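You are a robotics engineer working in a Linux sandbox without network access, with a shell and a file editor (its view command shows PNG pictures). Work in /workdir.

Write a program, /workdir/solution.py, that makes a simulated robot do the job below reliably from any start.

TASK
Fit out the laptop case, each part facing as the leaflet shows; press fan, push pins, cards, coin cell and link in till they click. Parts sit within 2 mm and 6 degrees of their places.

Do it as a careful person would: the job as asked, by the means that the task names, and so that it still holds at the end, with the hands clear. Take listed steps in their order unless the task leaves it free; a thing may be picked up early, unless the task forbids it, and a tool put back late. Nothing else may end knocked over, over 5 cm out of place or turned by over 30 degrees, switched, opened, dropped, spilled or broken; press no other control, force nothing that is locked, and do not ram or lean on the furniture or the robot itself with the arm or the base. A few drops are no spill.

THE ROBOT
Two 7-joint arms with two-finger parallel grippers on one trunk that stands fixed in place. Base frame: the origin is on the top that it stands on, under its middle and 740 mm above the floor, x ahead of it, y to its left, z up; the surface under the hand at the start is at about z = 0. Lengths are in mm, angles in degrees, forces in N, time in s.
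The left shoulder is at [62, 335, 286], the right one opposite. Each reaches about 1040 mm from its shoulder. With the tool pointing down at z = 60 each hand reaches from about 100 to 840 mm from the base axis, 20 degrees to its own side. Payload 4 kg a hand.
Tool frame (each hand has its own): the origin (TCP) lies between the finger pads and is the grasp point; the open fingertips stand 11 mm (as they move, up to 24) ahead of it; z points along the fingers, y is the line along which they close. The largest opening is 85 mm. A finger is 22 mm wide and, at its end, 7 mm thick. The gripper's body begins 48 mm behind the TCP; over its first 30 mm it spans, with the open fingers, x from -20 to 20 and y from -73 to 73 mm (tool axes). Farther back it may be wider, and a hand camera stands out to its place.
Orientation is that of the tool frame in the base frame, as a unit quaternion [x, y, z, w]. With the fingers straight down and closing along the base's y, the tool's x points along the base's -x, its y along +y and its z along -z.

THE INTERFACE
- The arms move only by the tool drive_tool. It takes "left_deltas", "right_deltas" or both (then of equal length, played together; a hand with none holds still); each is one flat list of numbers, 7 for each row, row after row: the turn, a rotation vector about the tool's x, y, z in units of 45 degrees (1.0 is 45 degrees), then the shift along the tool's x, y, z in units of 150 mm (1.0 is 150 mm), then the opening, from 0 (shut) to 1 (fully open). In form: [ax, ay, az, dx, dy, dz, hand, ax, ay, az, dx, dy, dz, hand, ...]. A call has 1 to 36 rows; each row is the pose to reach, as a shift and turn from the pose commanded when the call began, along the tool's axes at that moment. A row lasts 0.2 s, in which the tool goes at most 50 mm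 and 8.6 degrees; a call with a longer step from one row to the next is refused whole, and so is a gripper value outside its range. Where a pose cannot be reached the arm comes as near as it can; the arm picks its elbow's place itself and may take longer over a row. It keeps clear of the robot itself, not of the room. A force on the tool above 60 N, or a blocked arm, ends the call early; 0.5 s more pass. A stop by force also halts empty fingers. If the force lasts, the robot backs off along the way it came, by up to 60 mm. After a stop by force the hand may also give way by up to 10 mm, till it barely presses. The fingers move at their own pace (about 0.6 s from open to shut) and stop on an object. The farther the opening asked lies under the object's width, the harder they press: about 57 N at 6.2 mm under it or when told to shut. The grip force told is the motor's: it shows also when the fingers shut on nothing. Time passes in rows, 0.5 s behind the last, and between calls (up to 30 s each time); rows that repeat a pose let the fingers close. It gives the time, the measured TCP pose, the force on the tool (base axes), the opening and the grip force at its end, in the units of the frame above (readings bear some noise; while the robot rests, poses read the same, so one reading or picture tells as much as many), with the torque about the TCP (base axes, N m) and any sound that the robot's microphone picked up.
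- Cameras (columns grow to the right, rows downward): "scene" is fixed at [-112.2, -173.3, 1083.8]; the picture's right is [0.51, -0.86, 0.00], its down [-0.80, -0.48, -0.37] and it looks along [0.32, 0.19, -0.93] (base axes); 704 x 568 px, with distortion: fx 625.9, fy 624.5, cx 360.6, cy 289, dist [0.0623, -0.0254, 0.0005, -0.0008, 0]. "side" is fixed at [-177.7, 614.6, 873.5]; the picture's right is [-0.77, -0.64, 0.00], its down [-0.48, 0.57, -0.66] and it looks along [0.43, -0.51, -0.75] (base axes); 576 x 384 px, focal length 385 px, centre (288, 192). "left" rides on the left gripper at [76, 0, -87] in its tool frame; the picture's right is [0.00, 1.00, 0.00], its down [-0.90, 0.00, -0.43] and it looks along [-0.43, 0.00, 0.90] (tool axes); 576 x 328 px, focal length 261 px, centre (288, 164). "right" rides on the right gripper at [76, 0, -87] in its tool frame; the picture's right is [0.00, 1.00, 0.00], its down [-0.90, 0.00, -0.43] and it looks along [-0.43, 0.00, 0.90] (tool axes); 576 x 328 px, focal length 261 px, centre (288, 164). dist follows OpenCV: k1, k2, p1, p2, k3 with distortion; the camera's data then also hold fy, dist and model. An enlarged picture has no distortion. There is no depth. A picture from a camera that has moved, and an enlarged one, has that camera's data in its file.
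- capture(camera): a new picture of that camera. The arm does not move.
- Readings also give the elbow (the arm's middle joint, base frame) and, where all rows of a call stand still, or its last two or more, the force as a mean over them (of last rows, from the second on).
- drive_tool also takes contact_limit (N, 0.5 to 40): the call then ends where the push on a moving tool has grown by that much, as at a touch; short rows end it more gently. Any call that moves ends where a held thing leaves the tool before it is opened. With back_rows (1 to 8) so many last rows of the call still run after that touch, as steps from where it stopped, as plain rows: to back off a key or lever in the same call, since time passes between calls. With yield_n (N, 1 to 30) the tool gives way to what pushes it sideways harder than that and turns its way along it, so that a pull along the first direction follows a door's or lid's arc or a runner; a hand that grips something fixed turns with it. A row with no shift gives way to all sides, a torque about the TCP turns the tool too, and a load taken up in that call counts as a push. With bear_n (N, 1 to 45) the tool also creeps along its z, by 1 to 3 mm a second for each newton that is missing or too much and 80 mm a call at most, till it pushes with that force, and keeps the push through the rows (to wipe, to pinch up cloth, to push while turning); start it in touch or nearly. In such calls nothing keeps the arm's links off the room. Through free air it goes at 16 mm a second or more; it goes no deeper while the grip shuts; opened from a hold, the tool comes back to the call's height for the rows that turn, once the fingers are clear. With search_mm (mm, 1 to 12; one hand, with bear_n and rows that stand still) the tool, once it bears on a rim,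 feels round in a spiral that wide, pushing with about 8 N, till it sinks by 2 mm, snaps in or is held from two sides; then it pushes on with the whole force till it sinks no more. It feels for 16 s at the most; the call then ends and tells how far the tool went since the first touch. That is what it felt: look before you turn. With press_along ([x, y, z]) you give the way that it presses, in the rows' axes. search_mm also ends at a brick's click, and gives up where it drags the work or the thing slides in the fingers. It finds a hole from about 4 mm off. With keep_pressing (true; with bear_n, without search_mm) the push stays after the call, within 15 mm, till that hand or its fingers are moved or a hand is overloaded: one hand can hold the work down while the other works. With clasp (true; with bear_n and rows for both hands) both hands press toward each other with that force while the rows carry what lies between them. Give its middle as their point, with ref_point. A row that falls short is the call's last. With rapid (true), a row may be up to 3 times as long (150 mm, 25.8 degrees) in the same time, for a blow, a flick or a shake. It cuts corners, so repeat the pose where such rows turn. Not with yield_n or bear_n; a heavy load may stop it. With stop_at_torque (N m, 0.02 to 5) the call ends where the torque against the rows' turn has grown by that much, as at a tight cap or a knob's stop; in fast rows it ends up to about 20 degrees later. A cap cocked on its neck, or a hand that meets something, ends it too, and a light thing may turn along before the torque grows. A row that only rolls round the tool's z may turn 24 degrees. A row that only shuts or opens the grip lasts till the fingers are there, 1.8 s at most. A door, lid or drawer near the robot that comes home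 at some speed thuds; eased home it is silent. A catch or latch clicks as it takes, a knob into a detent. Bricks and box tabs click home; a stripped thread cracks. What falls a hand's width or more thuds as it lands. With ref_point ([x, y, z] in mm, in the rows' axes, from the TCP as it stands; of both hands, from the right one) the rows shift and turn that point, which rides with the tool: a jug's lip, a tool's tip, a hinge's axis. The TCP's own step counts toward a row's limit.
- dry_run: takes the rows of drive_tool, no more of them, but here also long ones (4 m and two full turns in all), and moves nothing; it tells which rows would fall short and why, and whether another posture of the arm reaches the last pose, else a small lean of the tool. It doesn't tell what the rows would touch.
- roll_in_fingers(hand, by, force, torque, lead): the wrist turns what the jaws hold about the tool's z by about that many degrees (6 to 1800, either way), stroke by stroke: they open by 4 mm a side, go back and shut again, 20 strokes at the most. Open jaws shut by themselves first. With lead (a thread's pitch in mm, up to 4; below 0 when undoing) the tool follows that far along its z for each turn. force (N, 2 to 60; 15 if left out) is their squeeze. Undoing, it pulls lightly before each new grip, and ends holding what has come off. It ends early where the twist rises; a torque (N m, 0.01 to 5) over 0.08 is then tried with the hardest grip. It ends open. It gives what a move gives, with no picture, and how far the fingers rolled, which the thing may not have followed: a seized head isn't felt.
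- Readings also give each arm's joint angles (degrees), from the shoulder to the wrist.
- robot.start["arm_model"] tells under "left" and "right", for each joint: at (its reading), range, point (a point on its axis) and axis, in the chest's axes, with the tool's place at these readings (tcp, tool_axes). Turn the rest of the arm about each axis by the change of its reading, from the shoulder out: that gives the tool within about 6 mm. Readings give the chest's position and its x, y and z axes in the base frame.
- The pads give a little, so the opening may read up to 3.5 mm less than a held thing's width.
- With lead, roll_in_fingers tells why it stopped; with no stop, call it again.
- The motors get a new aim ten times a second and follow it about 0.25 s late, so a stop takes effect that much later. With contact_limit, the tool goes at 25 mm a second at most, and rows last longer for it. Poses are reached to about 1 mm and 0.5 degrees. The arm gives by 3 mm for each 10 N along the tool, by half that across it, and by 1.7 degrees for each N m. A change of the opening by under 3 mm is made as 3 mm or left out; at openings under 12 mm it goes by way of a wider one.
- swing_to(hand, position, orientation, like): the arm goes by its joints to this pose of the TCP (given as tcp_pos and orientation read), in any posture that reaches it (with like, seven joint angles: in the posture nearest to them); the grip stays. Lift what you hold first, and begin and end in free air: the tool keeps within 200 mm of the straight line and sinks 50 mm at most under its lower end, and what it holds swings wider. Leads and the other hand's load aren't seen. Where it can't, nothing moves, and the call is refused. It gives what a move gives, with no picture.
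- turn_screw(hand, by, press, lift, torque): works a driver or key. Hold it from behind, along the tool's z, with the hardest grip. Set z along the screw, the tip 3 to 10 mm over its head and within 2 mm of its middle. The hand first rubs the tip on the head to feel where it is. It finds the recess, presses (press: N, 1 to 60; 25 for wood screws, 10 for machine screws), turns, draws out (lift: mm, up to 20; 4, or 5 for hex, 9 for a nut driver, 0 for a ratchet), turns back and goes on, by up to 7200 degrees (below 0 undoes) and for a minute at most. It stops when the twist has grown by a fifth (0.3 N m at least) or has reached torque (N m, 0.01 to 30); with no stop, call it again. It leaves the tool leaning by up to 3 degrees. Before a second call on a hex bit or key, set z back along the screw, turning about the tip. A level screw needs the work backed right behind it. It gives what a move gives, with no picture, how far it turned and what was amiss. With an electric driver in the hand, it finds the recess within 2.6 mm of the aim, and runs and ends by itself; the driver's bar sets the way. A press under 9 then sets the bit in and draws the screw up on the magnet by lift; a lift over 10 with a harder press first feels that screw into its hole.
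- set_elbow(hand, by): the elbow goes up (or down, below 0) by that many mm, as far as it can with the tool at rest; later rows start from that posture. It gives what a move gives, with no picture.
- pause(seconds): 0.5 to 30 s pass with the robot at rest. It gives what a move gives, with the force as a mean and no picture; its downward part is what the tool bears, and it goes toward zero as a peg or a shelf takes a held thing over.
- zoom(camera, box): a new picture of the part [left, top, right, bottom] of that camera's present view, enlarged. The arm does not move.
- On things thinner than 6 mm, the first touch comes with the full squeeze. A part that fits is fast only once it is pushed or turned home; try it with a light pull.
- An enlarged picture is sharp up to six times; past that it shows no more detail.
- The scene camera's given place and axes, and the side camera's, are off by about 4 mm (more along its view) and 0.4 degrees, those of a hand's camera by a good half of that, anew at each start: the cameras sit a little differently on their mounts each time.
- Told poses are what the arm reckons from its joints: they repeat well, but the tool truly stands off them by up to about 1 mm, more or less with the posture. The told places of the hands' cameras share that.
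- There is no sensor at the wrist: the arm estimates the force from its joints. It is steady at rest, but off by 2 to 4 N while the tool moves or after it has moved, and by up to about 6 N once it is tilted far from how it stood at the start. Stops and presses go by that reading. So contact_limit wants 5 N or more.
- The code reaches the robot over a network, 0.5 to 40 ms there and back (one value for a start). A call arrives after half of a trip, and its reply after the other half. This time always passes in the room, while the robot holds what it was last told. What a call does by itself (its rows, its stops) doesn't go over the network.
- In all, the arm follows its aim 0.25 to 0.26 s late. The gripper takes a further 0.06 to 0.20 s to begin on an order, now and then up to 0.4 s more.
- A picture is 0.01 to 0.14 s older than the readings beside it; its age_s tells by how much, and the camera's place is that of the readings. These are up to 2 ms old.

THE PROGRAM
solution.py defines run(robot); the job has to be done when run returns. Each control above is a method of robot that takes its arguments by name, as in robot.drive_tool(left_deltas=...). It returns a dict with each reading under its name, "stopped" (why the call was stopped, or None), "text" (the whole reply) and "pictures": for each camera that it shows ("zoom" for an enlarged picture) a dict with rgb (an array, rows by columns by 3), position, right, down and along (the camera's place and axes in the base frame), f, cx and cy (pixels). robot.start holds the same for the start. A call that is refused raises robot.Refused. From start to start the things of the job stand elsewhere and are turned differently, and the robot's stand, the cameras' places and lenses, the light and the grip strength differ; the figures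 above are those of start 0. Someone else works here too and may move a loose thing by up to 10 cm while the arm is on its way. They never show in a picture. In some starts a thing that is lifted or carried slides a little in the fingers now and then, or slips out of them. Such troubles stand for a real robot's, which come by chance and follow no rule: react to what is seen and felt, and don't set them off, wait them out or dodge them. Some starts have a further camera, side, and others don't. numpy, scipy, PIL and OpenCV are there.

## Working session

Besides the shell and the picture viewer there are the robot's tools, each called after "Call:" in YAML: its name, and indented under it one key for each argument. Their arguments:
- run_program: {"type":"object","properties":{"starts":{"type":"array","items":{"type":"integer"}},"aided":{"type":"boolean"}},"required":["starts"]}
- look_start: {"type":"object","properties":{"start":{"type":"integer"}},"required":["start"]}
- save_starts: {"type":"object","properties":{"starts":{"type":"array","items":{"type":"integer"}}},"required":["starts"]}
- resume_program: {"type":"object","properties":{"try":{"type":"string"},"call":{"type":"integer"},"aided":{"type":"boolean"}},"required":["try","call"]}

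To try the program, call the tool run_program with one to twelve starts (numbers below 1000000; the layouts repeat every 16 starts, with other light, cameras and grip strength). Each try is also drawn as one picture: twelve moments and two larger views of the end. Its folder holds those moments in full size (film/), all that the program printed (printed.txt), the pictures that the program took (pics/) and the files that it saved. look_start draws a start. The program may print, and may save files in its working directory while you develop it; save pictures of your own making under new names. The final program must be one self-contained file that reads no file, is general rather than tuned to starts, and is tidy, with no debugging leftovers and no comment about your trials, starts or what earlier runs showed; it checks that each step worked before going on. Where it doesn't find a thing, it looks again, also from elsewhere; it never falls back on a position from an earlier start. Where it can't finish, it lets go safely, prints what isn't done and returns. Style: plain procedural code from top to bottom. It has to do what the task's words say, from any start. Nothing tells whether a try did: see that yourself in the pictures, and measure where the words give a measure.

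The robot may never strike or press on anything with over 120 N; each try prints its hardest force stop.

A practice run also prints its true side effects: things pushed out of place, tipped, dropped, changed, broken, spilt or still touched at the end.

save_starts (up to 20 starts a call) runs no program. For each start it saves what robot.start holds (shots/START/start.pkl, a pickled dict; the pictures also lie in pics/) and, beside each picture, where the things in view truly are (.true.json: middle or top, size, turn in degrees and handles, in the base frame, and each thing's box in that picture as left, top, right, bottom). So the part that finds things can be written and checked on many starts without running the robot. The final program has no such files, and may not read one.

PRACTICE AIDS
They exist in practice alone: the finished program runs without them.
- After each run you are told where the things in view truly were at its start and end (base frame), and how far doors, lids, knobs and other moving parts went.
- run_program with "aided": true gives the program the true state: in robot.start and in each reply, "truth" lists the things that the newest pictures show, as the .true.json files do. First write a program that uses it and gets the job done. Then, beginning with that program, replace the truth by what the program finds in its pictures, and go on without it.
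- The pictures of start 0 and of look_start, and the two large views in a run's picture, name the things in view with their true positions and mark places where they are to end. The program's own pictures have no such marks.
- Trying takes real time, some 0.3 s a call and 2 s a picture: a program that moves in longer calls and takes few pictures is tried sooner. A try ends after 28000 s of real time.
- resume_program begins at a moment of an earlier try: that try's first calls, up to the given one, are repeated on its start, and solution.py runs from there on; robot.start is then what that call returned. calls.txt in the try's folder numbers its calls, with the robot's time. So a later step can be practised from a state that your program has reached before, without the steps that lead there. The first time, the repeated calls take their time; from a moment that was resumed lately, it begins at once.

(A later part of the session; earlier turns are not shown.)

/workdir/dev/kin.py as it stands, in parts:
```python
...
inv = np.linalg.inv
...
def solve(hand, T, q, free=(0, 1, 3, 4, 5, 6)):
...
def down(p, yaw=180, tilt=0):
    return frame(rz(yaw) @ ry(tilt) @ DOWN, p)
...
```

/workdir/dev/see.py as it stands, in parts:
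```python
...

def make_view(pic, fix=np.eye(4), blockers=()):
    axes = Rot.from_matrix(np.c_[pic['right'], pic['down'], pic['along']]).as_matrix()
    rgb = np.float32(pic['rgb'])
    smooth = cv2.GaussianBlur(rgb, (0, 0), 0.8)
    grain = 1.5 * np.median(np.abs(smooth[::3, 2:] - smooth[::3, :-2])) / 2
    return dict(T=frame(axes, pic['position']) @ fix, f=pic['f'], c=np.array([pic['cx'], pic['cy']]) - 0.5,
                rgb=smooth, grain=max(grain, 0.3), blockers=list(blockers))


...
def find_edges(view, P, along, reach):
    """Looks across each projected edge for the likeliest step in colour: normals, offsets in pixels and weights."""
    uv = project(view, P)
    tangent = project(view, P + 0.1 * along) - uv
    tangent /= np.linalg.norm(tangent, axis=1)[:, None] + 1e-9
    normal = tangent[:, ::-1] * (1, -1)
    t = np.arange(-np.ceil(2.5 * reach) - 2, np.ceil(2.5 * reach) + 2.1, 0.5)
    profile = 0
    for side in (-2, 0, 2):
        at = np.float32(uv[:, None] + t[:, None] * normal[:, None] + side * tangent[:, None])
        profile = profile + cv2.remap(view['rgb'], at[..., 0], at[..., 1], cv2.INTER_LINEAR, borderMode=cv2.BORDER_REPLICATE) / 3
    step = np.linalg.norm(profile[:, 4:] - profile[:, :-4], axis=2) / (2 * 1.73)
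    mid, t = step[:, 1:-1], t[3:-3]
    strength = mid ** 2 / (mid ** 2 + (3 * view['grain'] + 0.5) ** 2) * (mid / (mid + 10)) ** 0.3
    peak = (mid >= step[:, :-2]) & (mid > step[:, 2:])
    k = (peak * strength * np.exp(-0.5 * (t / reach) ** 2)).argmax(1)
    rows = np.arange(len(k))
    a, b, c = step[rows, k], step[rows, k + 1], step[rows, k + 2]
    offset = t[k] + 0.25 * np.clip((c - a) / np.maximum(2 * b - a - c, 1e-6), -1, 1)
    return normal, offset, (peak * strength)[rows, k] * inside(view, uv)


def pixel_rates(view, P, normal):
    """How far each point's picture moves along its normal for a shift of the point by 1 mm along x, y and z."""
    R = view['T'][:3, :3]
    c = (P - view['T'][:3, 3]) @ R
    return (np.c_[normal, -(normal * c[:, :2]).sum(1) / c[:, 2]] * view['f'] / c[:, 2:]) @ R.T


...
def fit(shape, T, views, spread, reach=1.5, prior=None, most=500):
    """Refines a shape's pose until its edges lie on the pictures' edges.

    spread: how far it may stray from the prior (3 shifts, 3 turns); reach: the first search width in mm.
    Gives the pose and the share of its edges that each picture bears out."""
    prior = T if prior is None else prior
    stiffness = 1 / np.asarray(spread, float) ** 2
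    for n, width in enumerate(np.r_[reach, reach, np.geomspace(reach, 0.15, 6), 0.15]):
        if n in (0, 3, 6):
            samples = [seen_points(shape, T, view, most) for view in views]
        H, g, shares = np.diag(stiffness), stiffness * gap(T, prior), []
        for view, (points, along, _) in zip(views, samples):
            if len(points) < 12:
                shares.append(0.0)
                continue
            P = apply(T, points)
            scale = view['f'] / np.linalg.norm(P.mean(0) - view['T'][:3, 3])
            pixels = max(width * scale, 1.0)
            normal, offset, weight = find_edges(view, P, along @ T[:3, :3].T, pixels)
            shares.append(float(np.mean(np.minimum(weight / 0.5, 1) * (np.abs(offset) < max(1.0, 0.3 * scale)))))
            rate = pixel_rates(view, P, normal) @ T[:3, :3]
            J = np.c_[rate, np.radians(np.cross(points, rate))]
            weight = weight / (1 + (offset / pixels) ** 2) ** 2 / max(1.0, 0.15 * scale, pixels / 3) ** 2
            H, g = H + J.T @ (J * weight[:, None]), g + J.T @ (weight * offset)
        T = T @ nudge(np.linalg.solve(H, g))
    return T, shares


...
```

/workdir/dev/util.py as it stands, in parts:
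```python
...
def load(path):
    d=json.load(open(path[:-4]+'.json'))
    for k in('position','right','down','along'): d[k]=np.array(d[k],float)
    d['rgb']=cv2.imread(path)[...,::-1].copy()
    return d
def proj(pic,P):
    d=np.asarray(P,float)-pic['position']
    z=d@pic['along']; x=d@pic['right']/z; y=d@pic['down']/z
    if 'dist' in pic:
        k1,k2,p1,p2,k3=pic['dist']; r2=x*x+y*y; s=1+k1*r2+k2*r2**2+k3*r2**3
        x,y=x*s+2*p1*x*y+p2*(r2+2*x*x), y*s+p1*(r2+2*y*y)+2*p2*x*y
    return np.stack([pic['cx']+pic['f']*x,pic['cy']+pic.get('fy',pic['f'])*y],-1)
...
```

```bash
cd /workdir; mkdir -p src; cat > src/a_head.py <<'E'
"""Fits out the laptop case in the leaflet's order, guided by the hand cameras.

Every thing is a small model of convex bodies. Models are found in overview pictures, fitted to the edges
of close pictures, and then picked, set on their seats, pressed and checked one after the other.
Lengths are in mm and angles in degrees; poses are 4 x 4 matrices in the base frame.
"""
import cv2
import numpy as np
from numpy.linalg import inv, norm
from scipy.spatial import ConvexHull
from scipy.spatial.transform import Rotation

S = {}
SIDE = {'left': 1, 'right': -1}
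OTHER = {'left': 'right', 'right': 'left'}


class Failed(Exception):
    """A step did not work; the caller looks again and tries anew."""


# ---------------------------------------------------------------- poses

def turn(axis, degrees=1.0):
    return cv2.Rodrigues(np.asarray(axis, float) * np.radians(degrees))[0]


def rotvec(R):
    return Rotation.from_matrix(R).as_rotvec(degrees=True)


def frame(R=np.eye(3), p=(0, 0, 0)):
    T = np.eye(4)
    T[:3, :3], T[:3, 3] = R, p
    return T


def shift(x, y, z):
    return frame(p=(x, y, z))


def rx(a):
    return frame(turn((1, 0, 0), a))


def ry(a):
    return frame(turn((0, 1, 0), a))


def rz(a):
    return frame(turn((0, 0, 1), a))


def apply(T, P):
    return np.asarray(P, float) @ T[:3, :3].T + T[:3, 3]


def gap(A, B):
    """The shift and the turn that lead from pose A to pose B, in A's axes."""
    D = inv(A) @ B
    return np.r_[D[:3, 3], rotvec(D[:3, :3])]


def nudge(d):
    return frame(turn(d[3:]), d[:3])


def unit(v):
    return v / (norm(v, axis=-1, keepdims=True) + 1e-9)


def heading(v):
    return np.degrees(np.arctan2(v[1], v[0]))


def lean(T):
    """How far a pose's z is from upright."""
    return np.degrees(np.arccos(np.clip(T[2, 2], -1, 1)))


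def raised(T, by):
    return shift(0, 0, by) @ T


def pointing(yaw, tilt=0.0):
    """A tool that points down with its camera toward yaw; a tilt above 0 swings the fingers toward the camera."""
    return rz(yaw) @ ry(-tilt) @ rx(180)


E
cat > src/b_shapes.py <<'E'
# ---------------------------------------------------------------- models

def solid(points, colour, crisp=True):
    """A convex body with its planes and edges. Only a crisp body shows edges inside its outline."""
    points = np.asarray(points, float)
    hull = ConvexHull(points)
    planes, face = np.unique(hull.equations.round(4) + 0.0, axis=0, return_inverse=True)
    edges = []
    for i, (corners, neighbours) in enumerate(zip(hull.simplices, hull.neighbors)):
        for k, j in enumerate(neighbours):
            if i < j and face[i] != face[j]:
                one, other = planes[face[i], :3], planes[face[j], :3]
                edges.append([*points[np.delete(corners, k)].ravel(), *one, *other, crisp and one @ other < 0.75])
    return dict(points=points, planes=planes, edges=np.array(edges), colour=colour)


def oblong(x, y, w, d):
    return np.array([(-w, -d), (w, -d), (w, d), (-w, d)]) / 2 + (x, y)


def circle(x, y, r, n=24):
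    a = np.arange(n) * 2 * np.pi / n
    return np.c_[np.cos(a), np.sin(a)] * r * (1 + 3.3 / n ** 2) + (x, y)


def rounded(w, d, radii):
    """An oblong with its corners rounded, counterclockwise from the upper right one."""
    corners = []
    for k, (corner, r) in enumerate(zip(((1, 1), (-1, 1), (-1, -1), (1, -1)), radii)):
        a = np.radians(90 * k + np.linspace(0, 90, 5))
        corners.append(np.multiply(corner, (w / 2 - r, d / 2 - r)) + r * np.c_[np.cos(a), np.sin(a)])
    return np.vstack(corners)


def level(outline, z):
    return np.c_[outline, np.full(len(outline), z)]


def prism(outline, z0, z1, colour):
    return solid(np.r_[level(outline, z0), level(outline, z1)], colour)


def lathed(x, y, rings, colour, n=24):
    return solid(np.vstack([level(circle(x, y, r, n), z) for r, z in rings]), colour, False)


def box(x, y, w, d, z0, z1, colour, bevel=0.0):
    if not bevel:
        return prism(oblong(x, y, w, d), z0, z1, colour)
    b = 2 * bevel
    rings = [(w - b, d - b, z) for z in (z0, z1)]
    rings += [(w - u, d - v, z) for u, v in ((0, b), (b, 0)) for z in (z0 + bevel, z1 - bevel)]
    return solid(np.vstack([level(oblong(x, y, u, v), z) for u, v, z in rings]), colour, False)


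def mark(outline, z, colour):
    """A print, or the rim of a hole, on a level face."""
    points, up = level(outline, z), np.tile((0, 0, 1, 0, 0, 1, 1), (len(outline), 1))
    return dict(prism(outline, z - 0.2, z + 0.01, colour), edges=np.c_[points, np.roll(points, 1, 0), up])


def lug(x, y, facing, length, z0, z1, colour):
    """A chamfered guide whose inner face is at (x, y) and looks along the given angle."""
    side = [(0, z0), (-2, z0), (-2, z1), (-1.2, z1), (0, z1 - 1.6)]
    points = [(u, v, z) for u, z in side for v in (-length / 2, length / 2)]
    return solid(apply(shift(x, y, 0) @ rz(facing), points), colour)


def corner_lugs(x, y, w, d, play, inset, length, z0, z1, colour):
    lugs = []
    for u in (-1, 1):
        for v in (-1, 1):
            lugs.append(lug(x + u * (w / 2 + play), y + v * (d / 2 - inset), 90 + 90 * u, length, z0, z1, colour))
            lugs.append(lug(x + u * (w / 2 - inset), y + v * (d / 2 + play), -90 * v, length, z0, z1, colour))
    return lugs


def peg(x, y, top):
    return lathed(x, y, ((1.6, FLOOR), (1.6, top - 2), (0.6, top)), 'dark', 12)


def model(solids):
    joined = {key: np.vstack([s[key] for s in solids]) for key in ('points', 'planes', 'edges')}
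    return dict(joined, solids=solids, first=np.cumsum([0] + [len(s['planes']) for s in solids[:-1]]))


FLOOR, BOARD = 11.0, 13.5


def case_solids():
    """The case in its jig: x to the right and y upward as in the leaflet, z from the bench."""
    s = [box(0, 0, 348, 240, 0, 8, 'orange'), box(0, 0, 316, 212, 8, FLOOR, 'grey'), box(0, 36, 176, 126, FLOOR, BOARD, 'dark')]
    for y in (75, 29):
        s += [box(18, y, 65.8, 27.8, BOARD, 15.3, 'dark'), box(18, y + 17.25, 55.7, 3.5, BOARD, 15.8, 'white')]
        s += corner_lugs(18, y, 68, 30, 0.25, 3, 5.1, BOARD, 18.1, 'white')
    s += [box(8, -11, 77.8, 19.8, BOARD, 15.3, 'dark'), box(50.45, -11, 4, 10, BOARD, 15.8, 'white')]
    s += corner_lugs(8, -11, 80, 22, 0.25, 3, 5.1, BOARD, 18.1, 'white')
    s += [prism(circle(-62, -5, 9.5), BOARD, 15.5, 'white')]
    s += [box(-58, 61, 23.9, 23.9, BOARD, 16.85, 'green'), mark(oblong(-58, 61, 12.1, 10.1), 16.95, 'metal')]
    s += [box(81.5, 9, 12, 12, 14.7, 16.5, 'white'), lug(73.7, 9, 0, 8.1, 14.7, 19.3, 'white')]
    s += [box(125, y, 39.7, d, FLOOR, 12.7, 'grey') for y, d in ((65, 7.7), (25, 19.6), (-7, 7.7))]
    s += [peg(110, y, 19.1) for y in (65, -7)]
    s += corner_lugs(-124.05, 19, 52, 52, 0.4, 4.5, 8, FLOOR, 16, 'grey')
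    s += corner_lugs(0, -65, 84, 40, 0.35, 3.5, 6, FLOOR, 13.45, 'grey')
    for u in (-1, 1):
        s += [prism(circle(-58, 61 + 23 * u, 5.05), BOARD, 17, 'yellow'), mark(circle(-58, 61 + 23 * u, 2.3), 17, 'dark')]
        s += [lug(-58, 61 + 30.35 * u, -90 * u, 10.1, BOARD, 20.05, 'white')]
        s += [lug(79.5, 9 + 7.3 * u, -90 * u, 6.1, 14.7, 19.3, 'white'), lug(-140.05, 61 + 8.5 * u, -90 * u, 8, FLOOR, 16, 'grey')]
        s += [peg(u * x, y, 18.7) for x, y in ((135, 88.5), (109, 88.5), (134, -37), (134, -93))]
        s += [box(72 * u, -65, 11.7, 39.7, FLOOR, 14.3, 'grey'), lug(98.5 * u, -81, 90 + 90 * u, 14, FLOOR, 19, 'grey')]
        s += [box(158 * u, 0, 4, 210, 8, 20, 'dark', 0.6), box(0, 106 * u, 320, 4, 8, 20, 'dark', 0.6)]
        for v in (-1, 1):
            s += [lug(-62 + 7.25 * u, -5 + 7.25 * v, heading((-u, -v)), 5, BOARD, 17.8, 'white')]
            s += [lug(-58 + 16.35 * u, 61 + 25 * v, 90 + 90 * u, 6.1, BOARD, 20.05, 'white')]
            s += [lug(84 * u, -65 + 27.5 * v, -90 * v, 14, FLOOR, 19, 'grey')]
            s += [box(165.3 * u, 95 * v, 6.55, 26.1, 8, 15.05, 'white'), box(146.5 * u, 113.8 * v, 26.1, 6.55, 8, 15.05, 'white')]
    return s


def port_solids():
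    s = [box(0, 0, 44, 84, 0, 1.6, 'green'), box(-7, 11.2, 19.9, 27.9, 1.6, 3.7, 'dark'), box(-7, 28.5, 10, 3.5, 1.6, 4.1, 'white')]
    s += corner_lugs(-7, 11.2, 22, 30, 0.3, 3, 5.1, 1.6, 6.55, 'white')
    s += [box(-14.5, -20, 12, 12, 1.6, 3.8, 'white'), lug(-6.7, -20, 180, 8.1, 1.6, 6.6, 'white')]
    s += [lug(-12.5, -20 + 7.3 * v, -90 * v, 6.1, 1.6, 6.6, 'white') for v in (-1, 1)]
    s += [box(16.2, y, 11.9, 13.8, 1.6, 7.4, 'metal') for y in (-26.4, 0, 26.4)]
    return s + [mark(circle(-15, y, 2.05), 1.6, 'hole') for y in (-36, 36)]


SHAPES = {name: model(solids) for name, solids in dict(
    case=case_solids(),
    port=port_solids(),
    leaflet=[solid(apply(rx(59.3), box(0, 149, 424, 298, -2, 0, 'white')['points']), 'white', False)],
    speaker=[box(0, 0, 21.9, 44, 0, 8.9, 'black', 1.2), mark(oblong(0, 0, 14.1, 28.1), 9.1, 'metal'),
             mark(oblong(0, 0, 8, 20), 9.12, 'black')]
    + [s for y in (-28, 28) for s in (prism(circle(0, y, 6.2), 0, 4, 'blue'), mark(circle(0, y, 2), 4, 'hole'))],
    hinge=[box(0, 3.5, 39.6, 17.8, 0, 2, 'metal', 0.3), box(0, 1.2, 13.9, 13.1, 2, 8.6, 'metal'),
           solid([(x, y, z) for x in (-19.9, 19.9) for y, z in circle(9.85, 5, 3.5)], 'dark')]
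    + [mark(circle(x, 0, 2.35), 2, 'hole') for x in (-13, 13)],
    touchpad=[box(0, 0, 84, 40, 0, 1.6, 'blue'), box(0, 0, 6, 24, 1.6, 3.4, 'white')]
    + [box(x, 0, 14.1, 14.1, 1.6, 2.9, 'dark') for x in (-18, 18)],
    fan=[prism(rounded(52, 52, (1, 1, 5, 5)), 0, 8.8, 'black'), mark(oblong(0, 23.45, 50, 5), 9, 'yellow'),
         mark(circle(0, -2.05, 7.85), 9.1, 'metal')],
    sink=[box(0, 0, 31.6, 59.8, 0, 2, 'metal', 0.3), mark(oblong(0, 0, 26.1, 26.1), 2.1, 'orange'),
          box(-40.1, 0, 104.1, 10, 2.4, 5.7, 'orange', 0.8), box(-66, 0, 51.7, 15.8, -5.9, 2.4, 'orange')]
    + [mark(circle(0, y, 2.8), 2, 'hole') for y in (-23, 23)],
    pin=[lathed(0, 0, ((5.3, 0), (5.5, 0.2), (5.5, 7.8), (5.3, 8)), 'white'),
         lathed(0, 0, ((2.05, 0), (2.05, -4.2), (1.05, -5.8)), 'white', 16)],
    memory=[box(0, 0, 68, 30, 0, 1.6, 'green'), mark(oblong(-0.2, 13.35, 65.3, 3.2), 1.6, 'yellow')]
    + [box(x, -1.95, 12, 16, 1.6, 4.1, 'dark') for x in (-24, -8, 8, 24)],
    coin=[lathed(0, 0, ((9.6, 0), (9.9, 0.3), (9.9, 2.9), (9.6, 3.2)), 'metal', 32),
          mark(oblong(0, 0, 8, 1.7), 3.2, 'dark'), mark(oblong(0, 0, 1.7, 8), 3.2, 'dark')],
    storage=[box(0, 0, 80.1, 22, 0, 1.6, 'red'), mark(oblong(38.2, 0.2, 3.5, 19.2), 1.6, 'yellow'),
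             box(20, 0, 14, 14, 1.6, 3.9, 'dark'), box(-13.55, 0, 38.1, 15.1, 1.6, 4.1, 'white')],
    link=[box(0, 0, 44, 13.9, 0, 3.3, 'orange')] + [box(x, 0, 12, 11.9, 3.3, 5.6, 'black') for x in (-14.5, 14.5)],
    radio=[box(0, 0, 22.1, 30, 0, 1.6, 'blue'), mark(oblong(-0.2, 13.35, 19.3, 3.2), 1.6, 'yellow'),
           box(0, -2.85, 19, 21, 1.6, 4.1, 'metal')],
    battery=[box(0, 0, 195.9, 53.6, 0, 6, 'black', 0.6), box(107, 17.4, 5.6, 9.7, 1.4, 5, 'white'),
             mark(oblong(64.1, 18.4, 60, 15.9), 6.3, 'black')]
    + [mark(oblong(x, -7.3, 87.6, 38.4), 6, 'metal') for x in (-51.05, 51.05)]).items()}


def tip_z(opening):
    """How far the fingertips stand ahead of the TCP."""
    return np.sqrt(57.49 ** 2 - (opening / 2 - 5.7) ** 2) - 33.0


def finger_solids(opening):
    """In the tool's frame: the two layers of each finger's pad, and last the two links that carry them."""
    outline = rounded(22, 37.5, (6, 6, 0.5, 0.5)) + (0, tip_z(opening) - 18.75)
    layers = [(s * (opening / 2 + a), s * (opening / 2 + b)) for a, b in ((0, 1.55), (1.55, 6.6)) for s in (-1, 1)]
    pads = [solid([(x, y, z) for x, z in outline for y in ys], 'dark') for ys in layers]
    return pads + [box(0, s * (opening / 2 + 15), 30, 34, -70, tip_z(opening) - 33, 'dark') for s in (-1, 1)]


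def crossings(shape, points, eye):
    """For each point and each body: where the line from the point (0) to the eye (1) enters and leaves it."""
    planes = shape['planes'].astype(np.float32)
    at_point = np.float32(points) @ planes[:, :3].T + planes[:, 3] + 0.06
    slope = np.float32(eye - points) @ planes[:, :3].T
    t = -at_point / np.where(np.abs(slope) < 1e-6, 1e-6, slope)
    enter = np.maximum.reduceat(np.where(slope < -1e-6, t, 0), shape['first'], axis=1).clip(0)
    leave = np.minimum.reduceat(np.where(slope < -1e-6, 1, t), shape['first'], axis=1)
    return enter, leave


def hidden(shape, T, points, eye):
    enter, leave = crossings(shape, apply(inv(T), points), apply(inv(T), eye))
    return (enter < leave).any(1)


def distances(shape, T, points):
    """How far each point is from a shape at the least; below 0 inside it."""
    beyond = apply(inv(T), points) @ shape['planes'][:, :3].T + shape['planes'][:, 3]
    return np.maximum.reduceat(beyond, shape['first'], axis=1).min(1)


E
cat > src/c_arm.py <<'E'
# ---------------------------------------------------------------- the arms

CAMERA = frame(np.array([[0, -0.9029, -0.4299], [1, 0, 0], [0, -0.4299, 0.9029]]), (76.4, -0.4, -87.1))
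HAND_BALLS = np.array([(0, -50, -58, 24), (0, 0, -62, 22), (0, 50, -58, 24), (0, -25, -100, 34), (0, 25, -100, 34),
                       (0, 0, -130, 42), (0, 0, -180, 46), (84, 0, -98, 34), (58, -25, -168, 30), (58, 25, -168, 30)], float)
STAND_BALLS = np.array([(0, 0, 10, 52), (0, 0, 50, 45), (45, 0, 85, 36), (0, 0, 90, 38), (-50, 0, 85, 40), (-95, 0, 85, 40)]
                       + [(-0.28 * z + 22, 0, z, 30) for z in range(130, 900, 45)]
                       + [(55, y, z, 58) for y in (-330, 330) for z in range(10, 320, 50)], float)
CLUTTER = 24.0
CARRY = 38.0


def act(name, **arguments):
    try:
        S['now'] = getattr(S['robot'], name)(**arguments)
    except S['robot'].Refused as refusal:
        raise Failed(f'{name} was refused: {refusal}')
    return S['now']


def tool(hand):
    return frame(Rotation.from_quat(S['now'][hand + '_orientation']).as_matrix(), S['now'][hand + '_tcp_pos'])


def joints(hand):
    return np.array(S['now'][hand + '_joint angles'], float)


def opening(hand):
    return S['now'][hand + '_opening']


def shoulder(hand):
    return np.array([60.0, 330.0 * SIDE[hand], 286.0])


def forward(hand, q):
    """The tool's pose, and each joint's place and axis, at these joint angles."""
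    arm = S['arm'][hand]
    R, p, points, axes = np.eye(3), S['chest'], [], []
    for at, point, axis, angle in zip(arm['at'], arm['point'], arm['axis'], q):
        points.append(R @ point + p)
        axes.append(R @ axis)
        R = R @ turn(axis, angle - at)
        p = points[-1] - R @ point
    return frame(R @ arm['tool_axes'].T, R @ arm['tcp'] + p), np.array(points), np.array(axes)


def posture(hand, T):
    """Joint angles for a pose with the elbow up, or None where it is out of reach or near a joint's end."""
    wrist = apply(T, (0, 0, -310)) - shoulder(hand)
    if not 248 < norm(wrist) < 715:
        return None
    bend = np.degrees(np.arccos((norm(wrist) ** 2 - 421 ** 2 - 314 ** 2) / (2 * 421 * 314)))
    rise = np.degrees(np.arctan2(norm(wrist[:2]), wrist[2]) - np.arcsin(314 * np.sin(np.radians(bend)) / norm(wrist)))
    q = np.array([-SIDE[hand] * heading(wrist), rise, 0, bend, 0, 0, 0])
    at, _, axes = forward(hand, q)
    basis = np.c_[np.cross(axes[5], axes[4]), axes[5], axes[4]]
    q[4:] = Rotation.from_matrix(basis.T @ T[:3, :3] @ at[:3, :3].T @ basis).as_euler('ZYZ', degrees=True)
    if abs(q[4]) > 90:
        q[4:] = q[4] + 180, -q[5], q[6] + 180
    for _ in range(8):
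        at, points, axes = forward(hand, q)
        miss = np.r_[(T[:3, 3] - at[:3, 3]) / 300, cv2.Rodrigues(T[:3, :3] @ at[:3, :3].T)[0].ravel()]
        if np.abs(miss).max() < 5e-3:
            q, limits = (q + 180) % 360 - 180, S['arm'][hand]['range']
            return q if min((q - limits[:, 0]).min(), (limits[:, 1] - q).min()) > 1.5 and abs(q[6]) < 168 else None
        J = np.c_[np.cross(axes, at[:3, 3] - points) / 300, axes].T * (1, 1, 0.1, 1, 1, 1, 1)
        q = q + np.degrees(J.T @ np.linalg.solve(J @ J.T + 1e-3 * np.eye(6), miss)) * (1, 1, 0.1, 1, 1, 1, 1)
    return None


def balls(hand, q):
    """The tool's pose, and balls (x, y, z, radius) that hold the hand and the arm from above the shoulder."""
    T, points, _ = forward(hand, q)
    links = np.r_[np.linspace(points[1], points[3], 7)[4:], np.linspace(points[3], points[5], 6)[1:],
                  np.linspace(points[5], points[6], 4)[1:3]]
    return T, np.r_[np.c_[apply(T, HAND_BALLS[:, :3]), HAND_BALLS[:, 3]], np.c_[links, np.full(len(links), 50)]]


def room_for(hand, these):
    """The least room between these balls and the walls, the leaflet, the robot's stand and the parked arm."""
    P, r = these[:, :3], these[:, 3]
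    fixed = np.r_[STAND_BALLS, S['parked'].get(OTHER[hand], np.zeros((0, 4))) + (0, 0, 0, 25)]
    room = [(norm(P[:, None] - fixed[:, :3], axis=2) - fixed[:, 3]).min(1),
            S['bench'][1, 0] - P[:, 0], P[:, 1] - S['bench'][0, 1] + 30, S['bench'][1, 1] + 30 - P[:, 1]]
    if S['leaflet'] is not None:
        x, y, z = apply(inv(S['leaflet']), P).T
        room.append(np.max([np.abs(x) - 212, -y, 0.51 * z - 0.86 * y, z - 258], axis=0) - 4)
    return (np.min(room, axis=0) - r).min()


def clearance(hand, q, width=30.0, load=None, travelling=False):
    """The least room around the arm; a travelling hand and its load also keep above what lies on the bench."""
    T, body = balls(hand, q)
    low = [(x, y * (width / 2 + 3), z, 5) for x in (-7, 7) for y in (-1, 1) for z in (tip_z(width) - 5, -10)]
    low = np.array(low) if load is None else np.r_[low, level(load, 0)]
    low[:, :3] = apply(T, low[:, :3])
    room = [room_for(hand, np.r_[body, low]), (body[:, 2] - body[:, 3]).min() - (CLUTTER if travelling else 4)]
    return min(room + [(low[:, 2] - low[:, 3]).min() - CLUTTER - 5] * travelling)


def reachable(hand, T, width=30.0, load=None):
    q = posture(hand, T)
    return q is not None and clearance(hand, q, width, load) > 0


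def drive(hand, poses, grip=None, **options):
    """Plays poses as rows of one call; grip is the opening to ask for, in mm."""
    S['grip'][hand] = S['grip'][hand] if grip is None else float(np.clip(grip / 85, 0, 1))
    steps = [gap(tool(hand), pose) for pose in poses]
    rows = [float(v) for d in steps for v in (*(d[3:] / 45), *(d[:3] / 150), S['grip'][hand])]
    return act('drive_tool', **{hand + '_deltas': rows}, **options)


def move(hand, T, grip=None, step=30.0, **options):
    """Goes straight to a pose. Tells why it was stopped, if it was."""
    A = tool(hand)
    d = gap(A, T)
    n = int(np.clip(max(norm(d[:3]) / step, norm(d[3:]) / 6) + 1, 1, 35))
    return drive(hand, [A @ nudge(d * min(k / n, 1)) for k in range(1, n + 2)], grip, **options)['stopped']


def set_fingers(hand, width):
    drive(hand, [tool(hand)] * 3, width)


def swing(hand, T, q):
    act('swing_to', hand=hand, position=T[:3, 3].tolist(), orientation=Rotation.from_matrix(T[:3, :3]).as_quat().tolist(),
        like=q.tolist())


def travel(hand, T, load=None):
    """Goes to a pose by the lowest way that is clear: up, across by the joints, and down."""
    if not S['idle'][OTHER[hand]]:
        park(OTHER[hand])
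    S['idle'][hand] = False
    A = tool(hand)
    for height in (0, 45, 65, 100, 160, 240, 330, 420):
        start, end = (raised(pose, max(height - pose[2, 3], 0)) for pose in (A, T))
        rises = start[2, 3] > A[2, 3] + 1
        qa, qb = posture(hand, start) if rises else joints(hand), posture(hand, end)
        if qa is None or qb is None:
            continue
        if all(clearance(hand, q, opening(hand), load, True) > 0 for q in np.linspace(qa, qb, 18)[1:]):
            break
    else:
        raise Failed('there is no clear way')
    if rises and move(hand, start):
        raise Failed('stopped on the way up')
    swing(hand, end, qb)
    if S['now']['stopped'] or norm(gap(tool(hand), T)) > 1.5 and move(hand, T) or norm(gap(tool(hand), T)) > 6:
        raise Failed('stopped on the way')


def parking(hand):
    """A folded pose above the arm's base, turned as far outward as the walls allow."""
    for angle in (90, 70, 50, 30, 10, -10):
        T = shift(*shoulder(hand)) @ rz(SIDE[hand] * angle) @ shift(190, 0, 170) @ pointing(0)
        P = balls(hand, posture(hand, T))[1]
        if (SIDE[hand] * (P[:, 1] - S['bench'][int(hand == 'left'), 1]) + P[:, 3]).max() < 0:
            break
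    return T


def park(hand):
    other, S['idle'][OTHER[hand]] = S['idle'][OTHER[hand]], True
    try:
        travel(hand, parking(hand))
    finally:
        S['idle'][OTHER[hand]] = other
    S['idle'][hand] = True


def set_bench(corners):
    """Notes the bench's least and greatest x and y, and where the arms then park."""
    S['bench'] = np.array(corners, float)
    S['parked'] = {hand: balls(hand, posture(hand, parking(hand)))[1] for hand in SIDE}


def wake(robot):
    arms = {hand: {key: np.array(value, float) for key, value in robot.start['arm_model'][hand].items()} for hand in SIDE}
    for arm in arms.values():
        arm['axis'] = unit(arm['axis'])
    S.clear()
    S.update(robot=robot, now=robot.start, arm=arms, chest=np.array(robot.start['chest position'], float), leaflet=None,
             grip=dict.fromkeys(SIDE, 1.0), idle=dict.fromkeys(SIDE, True), random=np.random.default_rng(0),
             fix=dict.fromkeys(SIDE, np.eye(4)), placed={}, views=[])
    set_bench([(-100, -430), (650, 430)])


E
cat > src/d_see.py <<'E'
# ---------------------------------------------------------------- pictures and fitting

def project(view, P):
    c = (P - view['T'][:3, 3]) @ view['T'][:3, :3]
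    return c[..., :2] / np.maximum(c[..., 2:], 1) * view['f'] + view['c']


def inside(view, uv, margin=3):
    return ((uv > margin) & (uv < np.array(view['rgb'].shape[1::-1]) - 1 - margin)).all(-1)


def sample(image, uv):
    uv = np.float32(uv)
    return cv2.remap(image, uv[..., 0], uv[..., 1], cv2.INTER_LINEAR, borderMode=cv2.BORDER_REPLICATE)


def make_view(hand, picture):
    axes = Rotation.from_matrix(np.c_[picture['right'], picture['down'], picture['along']]).as_matrix()
    rgb = cv2.GaussianBlur(np.float32(picture['rgb']), (0, 0), 0.8)
    return dict(T=frame(axes, picture['position']) @ S['fix'][hand], f=picture['f'], c=np.array([picture['cx'], picture['cy']]) - 0.5,
                rgb=rgb, grain=max(0.75 * np.median(np.abs(rgb[::3, 2:] - rgb[::3, :-2])), 0.3), tool=tool(hand),
                blockers=[(model(finger_solids(opening(hand))), tool(hand))])


def zoom(hand, middle, half_width):
    half = np.clip(half_width, 48, 288) * np.array([1, 164 / 288])
    middle = np.clip(middle, half, (576, 328) - half)
    box_ = [float(v) for v in (*(middle - half), *(middle + half))]
    return make_view(hand, act('zoom', camera=hand, box=box_)['pictures']['zoom'])


def look(hand, points, margin=8.0):
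    """The most enlarged picture that holds these points, with a margin in mm."""
    camera = dict(T=tool(hand) @ CAMERA @ S['fix'][hand], f=261.4, c=np.array([288, 164]))
    uv = np.clip(project(camera, points), 0, (576, 328))
    half = np.ptp(uv, axis=0) / 2 + margin * camera['f'] / norm(points.mean(0) - camera['T'][:3, 3])
    return zoom(hand, (uv.min(0) + uv.max(0)) / 2, max(half[0], half[1] * 288 / 164))


def edge_points(shape, eye, spacing):
    """Points on those edges of a shape that show toward the eye, and the edges' directions, in the shape's frame."""
    e = shape['edges']
    to_eye = eye - e[:, :3]
    one, other = (e[:, 6:9] * to_eye).sum(1) > 0, (e[:, 9:12] * to_eye).sum(1) > 0
    shown = np.flatnonzero((one != other) | (one & other & (e[:, 12] > 0)))
    along = e[shown, 3:6] - e[shown, :3]
    length = norm(np.cross(along, unit(to_eye[shown])), axis=1) + 1e-9
    ends = np.cumsum(length)
    at = np.arange(spacing / 2, ends[-1], spacing)
    k = np.searchsorted(ends, at)
    return e[shown[k], 3:6] - along[k] * ((ends[k] - at) / length[k])[:, None], unit(along[k])


def seen_points(shape, T, view, most=900):
    eye = view['T'][:3, 3]
    spacing = 4 * max(norm(apply(T, shape['points'].mean(0)) - eye), 100) / view['f']
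    points, along = edge_points(shape, apply(inv(T), eye), spacing)
    keep = np.flatnonzero(inside(view, project(view, apply(T, points)), 6))
    keep = keep[np.linspace(0, len(keep) - 1, min(len(keep), most)).astype(int)]
    for other, pose in [(shape, T)] + [b for b in view['blockers'] if b[0] is not shape]:
        keep = keep[~hidden(other, pose, apply(T, points[keep]), eye)] if len(keep) else keep
    return points[keep], along[keep]


def find_edges(view, P, along, reach):
    """Looks across each projected edge for the likeliest step in colour: normals, offsets in pixels and weights."""
    uv = project(view, P)
    tangent = unit(project(view, P + 0.1 * along) - uv)
    normal = tangent[:, ::-1] * (1, -1)
    t = np.arange(-np.ceil(2.5 * reach) - 2, np.ceil(2.5 * reach) + 2.1, 0.5)
    across = uv[:, None] + t[:, None] * normal[:, None]
    profile = sum(sample(view['rgb'], across + side * tangent[:, None]) for side in (-2, 0, 2)) / 3
    step = norm(profile[:, 4:] - profile[:, :-4], axis=2) / 3.46
    mid, t = step[:, 1:-1], t[3:-3]
    strength = mid ** 2 / (mid ** 2 + (3 * view['grain'] + 0.5) ** 2) * (mid / (mid + 10)) ** 0.3
    strength *= (mid >= step[:, :-2]) & (mid > step[:, 2:])
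    k, rows = (strength * np.exp(-0.5 * (t / reach) ** 2)).argmax(1), np.arange(len(P))
    a, b, c = step[rows, k], step[rows, k + 1], step[rows, k + 2]
    offset = t[k] + 0.25 * np.clip((c - a) / np.maximum(2 * b - a - c, 1e-6), -1, 1)
    return normal, offset, strength[rows, k] * inside(view, uv)


def pixel_rates(view, P, normal):
    """How far each point's picture moves along its normal for a shift of the point by 1 mm along x, y and z."""
    R = view['T'][:3, :3]
    c = (P - view['T'][:3, 3]) @ R
    return (np.c_[normal, -(normal * c[:, :2]).sum(1) / c[:, 2]] * view['f'] / c[:, 2:]) @ R.T


def fit(shape, T, views, spread, reach=1.5, prior=None):
    """Refines a shape's pose until its edges lie on the pictures' edges.

    spread: how far it may stray from the prior (3 shifts, 3 turns); reach: the first search width in mm.
    Gives the pose and the share of its edges that each picture bears out."""
    prior = T if prior is None else prior
    stiffness = 1 / np.asarray(spread, float) ** 2
    for n, width in enumerate(np.r_[reach, reach, np.geomspace(reach, 0.15, 6), 0.15]):
        if n % 3 == 0:
            samples = [seen_points(shape, T, view) for view in views]
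        H, g, shares = np.diag(stiffness), stiffness * gap(T, prior), []
        for view, (points, along) in zip(views, samples):
            if len(points) < 12:
                shares.append(0.0)
                continue
            P = apply(T, points)
            scale = view['f'] / norm(P.mean(0) - view['T'][:3, 3])
            pixels = max(width * scale, 1.0)
            normal, offset, weight = find_edges(view, P, along @ T[:3, :3].T, pixels)
            shares.append(float(np.mean(np.minimum(weight / 0.5, 1) * (np.abs(offset) < max(1.0, 0.3 * scale)))))
            rate = pixel_rates(view, P, normal) @ T[:3, :3]
            J = np.c_[rate, np.radians(np.cross(points, rate))]
            weight = weight / (1 + (offset / pixels) ** 2) ** 2 / max(1.0, 0.15 * scale, pixels / 3) ** 2
            H, g = H + J.T @ (J * weight[:, None]), g + J.T @ (weight * offset)
        T = T @ nudge(np.linalg.solve(H, g))
    return T, np.array(shares)


E
cat > dev/t1.py <<'E'
import pickle
def vantage(point, height, offsets):
    hands = sorted(SIDE, key=lambda h: norm(point[:2] - shoulder(h)[:2]))
    for offset in offsets:
        for hand in hands:
            for yaw in (0, 180):
                eye = point + (*offset, height)
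                z = unit(point - eye)
                x = unit(np.cross(z, apply(rz(yaw), (-1, 0, 0))))
                T = frame(np.c_[x, np.cross(z, x), z] , eye)
                T = (T if (T @ inv(CAMERA))[:3, 0] @ apply(rz(yaw), (1, 0, 0)) > 0 else T @ rz(180)) @ rx(-13) @ inv(CAMERA)
                q = posture(hand, T)
                if q is not None and clearance(hand, q, 85, None, True) > 15:
                    return hand, T
    raise Failed('no vantage')
def run(robot):
    wake(robot)
    log=[]
    for hand in SIDE:
        T=tool(hand); move(hand, raised(T, max(400-T[2,3],0)))
    for hand in sorted(SIDE, key=lambda h: -SIDE[h]*tool(h)[1,3]):
        T=parking(hand); swing(hand,T,posture(hand,T)); print(hand,joints(hand),np.round(gap(tool(hand),T),2),S['now']['clock'])
    def rec(tag,hand,pic): log.append(dict(tag=tag,hand=hand,pic=pic,now={k:v for k,v in S['now'].items() if k not in('pictures','truth')}))
    def zm(tag,hand,mid,half):
        zoom(hand,mid,half); rec(tag,hand,S['now']['pictures']['zoom'])
    c=CASES[min(CASES,key=lambda k:norm(np.array(CASES[k][2])-robot.start['left_tcp_pos']))]
    hand,T=vantage(np.array([290,0,0.]),600,[(0,0),(0,60)]); travel(hand,T); zm('wide',hand,(288,164),288)
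    cx,cy=c[:2]
    set_bench([(cx-390,cy-650),(cx+410,cy+650)]); S['leaflet']=shift(cx+170,cy,0)@rz(-90)
    rings=[(0,0)]+[(r*np.cos(a),r*np.sin(a)) for r in (70,140,220) for a in np.arange(8)*np.pi/4]
    todo=[]
    for dy in (400,0,-400):
        for dx in (-230,10,250):
            p=np.array([cx+dx,cy+dy,0.]); todo.append((*vantage(p,500,rings),p))
    for h in SIDE:
        gs=[30,50,65]
        for hand,T,p in todo:
            if hand!=h: continue
            travel(hand,T); zm(('over',p),hand,(288,100),165)
            if gs:
                set_fingers(hand,gs.pop(0)); o=opening(hand)
                look(hand,apply(tool(hand),[(x,y*(o/2+7),z) for x in(-11,11) for y in(-1,1) for z in (tip_z(o),-10)]),4); rec('fingers',hand,S['now']['pictures']['zoom'])
        T=shift(cx,cy,200)@pointing(-SIDE[h]*45)
        travel(h,T); look(h,apply(shift(cx,cy,12),level(oblong(0,0,240,348),0))); rec('case',h,S['now']['pictures']['zoom'])
    print(S['now']['clock'])
    pickle.dump((log,{k:v for k,v in robot.start.items() if k!='pictures'}),open('log.pkl','wb'))
E
cat > dev/lib.py <<'E'
import glob, json, pickle, time, sys
sys.path.insert(0,'/workdir/dev')
exec(''.join(open(f).read() for f in sorted(glob.glob('/workdir/src/*.py'))))
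from util import show, sheet
np.set_printoptions(precision=2,suppress=True,linewidth=170)
class Fake:
    class Refused(Exception): pass
    def __init__(s,k): s.start=pickle.load(open(f'/workdir/shots/{k}/start.pkl','rb')) if isinstance(k,int) else k
def truth(k):
    out={}
    for f in glob.glob(f'/workdir/shots/{k}/pics/*.true.json'):
        for t in json.load(open(f))['things']: out[(t['name'],tuple(t['centre']))]=t
    return list(out.values())
def draw(view,items,scale=1,gain=1.0):
    im=cv2.resize(np.clip(view['rgb']*gain,0,255).astype(np.uint8),None,fx=scale,fy=scale,interpolation=cv2.INTER_CUBIC)
    for shape,T in items:
        p,a=seen_points(shape,T,view,2500)
        if len(p)==0: continue
        P=apply(T,p); n,off,w=find_edges(view,P,a@T[:3,:3].T,1.5)
        for (u,v),f,ww in zip((project(view,P)+.5)*scale-.5,off,w):
            im[int(round(v)),int(round(u))]=(0,255,0) if abs(f)<1 and ww>.25 else (255,0,255)
    return im
E
python3 - <<'E'
import sys; sys.path.insert(0,'/workdir/dev')
from lib import *
from util import back
wake(Fake(0))
t=time.time(); rng=np.random.default_rng(0); bad=0;n=0
for i in range(300):
    T=shift(rng.uniform(200,600),rng.uniform(-100,300),rng.uniform(20,300))@pointing(rng.uniform(-180,180),rng.uniform(-30,70)); q=posture('left',T)
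    if q is not None: n+=1; bad=max(bad,abs(gap(forward('left',q)[0],T)).max())
print(n,bad,(time.time()-t)/300)
for h in SIDE: print(parking(h)[:3,3],posture(h,parking(h)), posture(h,shift(400,0,20)@pointing(0)))
print(pointing(0,20))
# case positions from orange mask in scene pictures
C={}
for k in range(16):
    s=Fake(k).start; p={a:(np.array(b) if isinstance(b,list) else b) for a,b in s['pictures']['scene'].items()}
    print(k,s['left_tcp_pos'],s['right_tcp_pos'],s['left_joint angles'],s['right_joint angles'])
E
```

```text
228 1.6782809565244747 0.0005782032012939453
[247.11 297.01 456.  ] [ 10.   -15.84   0.    92.02   0.01 103.82   0.  ] [ 44.14  44.29   0.   100.77   0.01  34.95 -44.15]
[ 247.11 -297.01  456.  ] [ 10.   -15.84   0.    92.02  -0.   103.81   0.  ] [ 44.14  44.29   0.   100.77  -0.    34.93 -44.14]
[[ 0.94 -0.    0.34  0.  ]
 [ 0.   -1.   -0.    0.  ]
 [ 0.34  0.   -0.94  0.  ]
 [ 0.    0.    0.    1.  ]]
0 [455.0, 68.1, 247.4] [474.4, -265.8, 324.2] [19.2, 27.1, -21.9, 84.6, 10.4, 70.3, 137.6] [-36.1, 33.2, -77.0, 84.0, 32.3, 88.0, 140.2]
1 [502.0, 399.4, 242.1] [458.7, -35.0, 257.0] [24.1, 27.2, 50.0, 92.4, -21.8, 70.7, -150.0] [29.2, 28.3, -11.6, 79.0, 5.8, 73.2, 138.9]
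2 [454.4, 69.1, 268.5] [459.2, -291.1, 321.6] [17.6, 26.4, -24.5, 82.1, 11.1, 73.9, 137.1] [-43.4, 34.6, -83.8, 87.6, 34.3, 88.4, 139.8]
3 [543.3, 6.2, 344.4] [502.0, -408.7, 336.9] [31.7, 40.3, -5.6, 41.4, 3.6, 98.5, 144.5] [29.7, 27.2, 65.2, 79.5, -24.6, 88.4, -146.5]
4 [427.6, 335.6, 319.9] [376.1, -14.4, 292.8] [-56.3, 31.9, -88.5, 93.4, 32.0, 86.2, 145.8] [42.6, 19.9, -3.1, 84.7, 1.1, 75.4, 134.2]
5 [535.6, -93.8, 241.6] [206.9, -781.6, 257.5] [43.0, 50.0, 4.2, 40.9, -3.2, 89.2, 139.8] [-55.8, 25.7, 25.0, 84.4, -11.1, 72.3, -98.0]
6 [433.5, 152.8, 292.5] [432.8, -155.7, 335.4] [8.0, 17.1, -23.0, 90.5, 6.9, 73.8, 147.9] [-6.4, 19.0, -44.0, 83.9, 13.1, 82.4, 142.1]
7 [431.5, 159.6, 335.3] [438.4, -139.1, 247.7] [-10.2, 19.5, -49.1, 84.6, 14.8, 82.4, 140.9] [0.3, 23.2, -37.3, 93.9, 15.0, 67.9, 138.9]
8 [372.1, -54.2, 250.1] [393.5, -554.9, 299.7] [48.5, 28.0, -3.6, 80.3, 1.7, 71.8, 127.7] [-13.6, 14.2, 26.5, 92.7, -6.5, 74.7, -138.8]
9 [422.2, 342.4, 299.5] [376.1, -4.0, 351.6] [-58.0, 30.1, -85.2, 97.2, 30.4, 81.3, 148.4] [45.7, 19.5, 0.0, 74.4, 0.0, 86.0, 134.2]
10 [449.9, 305.2, 263.5] [373.8, -43.0, 340.1] [-43.6, 29.3, -70.7, 97.4, 28.7, 74.1, 146.9] [36.2, 16.0, -8.2, 81.6, 2.3, 82.5, 135.5]
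11 [419.4, 189.0, 283.8] [471.4, -271.2, 270.3] [-18.5, 19.7, -53.6, 95.7, 16.5, 73.0, 141.5] [-38.4, 39.9, -82.0, 92.1, 39.8, 83.2, 133.1]
12 [476.7, 259.6, 328.7] [374.2, -46.6, 301.3] [-25.2, 22.9, -51.7, 82.9, 17.9, 82.9, 153.4] [34.6, 16.7, -10.0, 88.0, 3.1, 75.4, 134.9]
13 [369.9, -70.9, 351.2] [491.9, -569.4, 259.1] [53.6, 27.1, 2.7, 62.9, -1.2, 90.0, 128.7] [-10.0, 28.9, 31.2, 80.4, -15.0, 74.8, -138.1]
14 [432.2, 467.8, 248.7] [375.8, 13.5, 325.9] [5.9, 16.7, 34.3, 100.6, -10.2, 65.8, -148.5] [47.5, 21.6, 0.4, 76.1, -0.2, 82.4, 132.6]
15 [372.2, -53.5, 331.9] [168.9, -662.5, 337.7] [54.3, 25.4, 6.0, 69.2, -2.6, 85.5, 131.4] [-56.2, 5.3, 17.7, 95.4, -1.7, 79.5, -105.9]
```

```bash
cd /workdir; python3 - <<'E'
import sys; sys.path.insert(0,'/workdir/dev')
from lib import *
from util import proj
C={}
for k in range(16):
    s=Fake(k).start; p={a:(np.array(b) if isinstance(b,list) else b) for a,b in s['pictures']['scene'].items()}
    X,Y=np.meshgrid(np.arange(0,600,2.),np.arange(-500,500,2.)); o=sample(np.float32(p['rgb']),proj(p,np.dstack([X,Y,0*X+8])))
    m=np.clip((o[...,0]-o[...,2])/(o.sum(2)+10)*5,0,1)
    t=np.zeros((174,120),np.float32); t[:]=1; t[6:-6,6:-6]=0; t-=t.mean()
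    r=cv2.matchTemplate(m,t,cv2.TM_CCORR); v,u=np.unravel_index(r.argmax(),r.shape)
    C[k]=(int(2*(u+59.5)),int(2*(v+86.5)-500),[float(x) for x in s['left_tcp_pos']])
print({k:v[:2] for k,v in C.items()})
open('dev/cases.py','w').write('CASES='+repr(C)+'\n')
E
cat src/*.py dev/cases.py dev/t1.py > solution.py
```

```text
{0: (241, 43), 1: (287, 205), 2: (291, -5), 3: (283, 1), 4: (281, 191), 5: (291, -201), 6: (289, 107), 7: (277, 107), 8: (289, -205), 9: (295, 193), 10: (239, 201), 11: (225, 49), 12: (291, 99), 13: (303, -197), 14: (281, 201), 15: (279, -201)}
```

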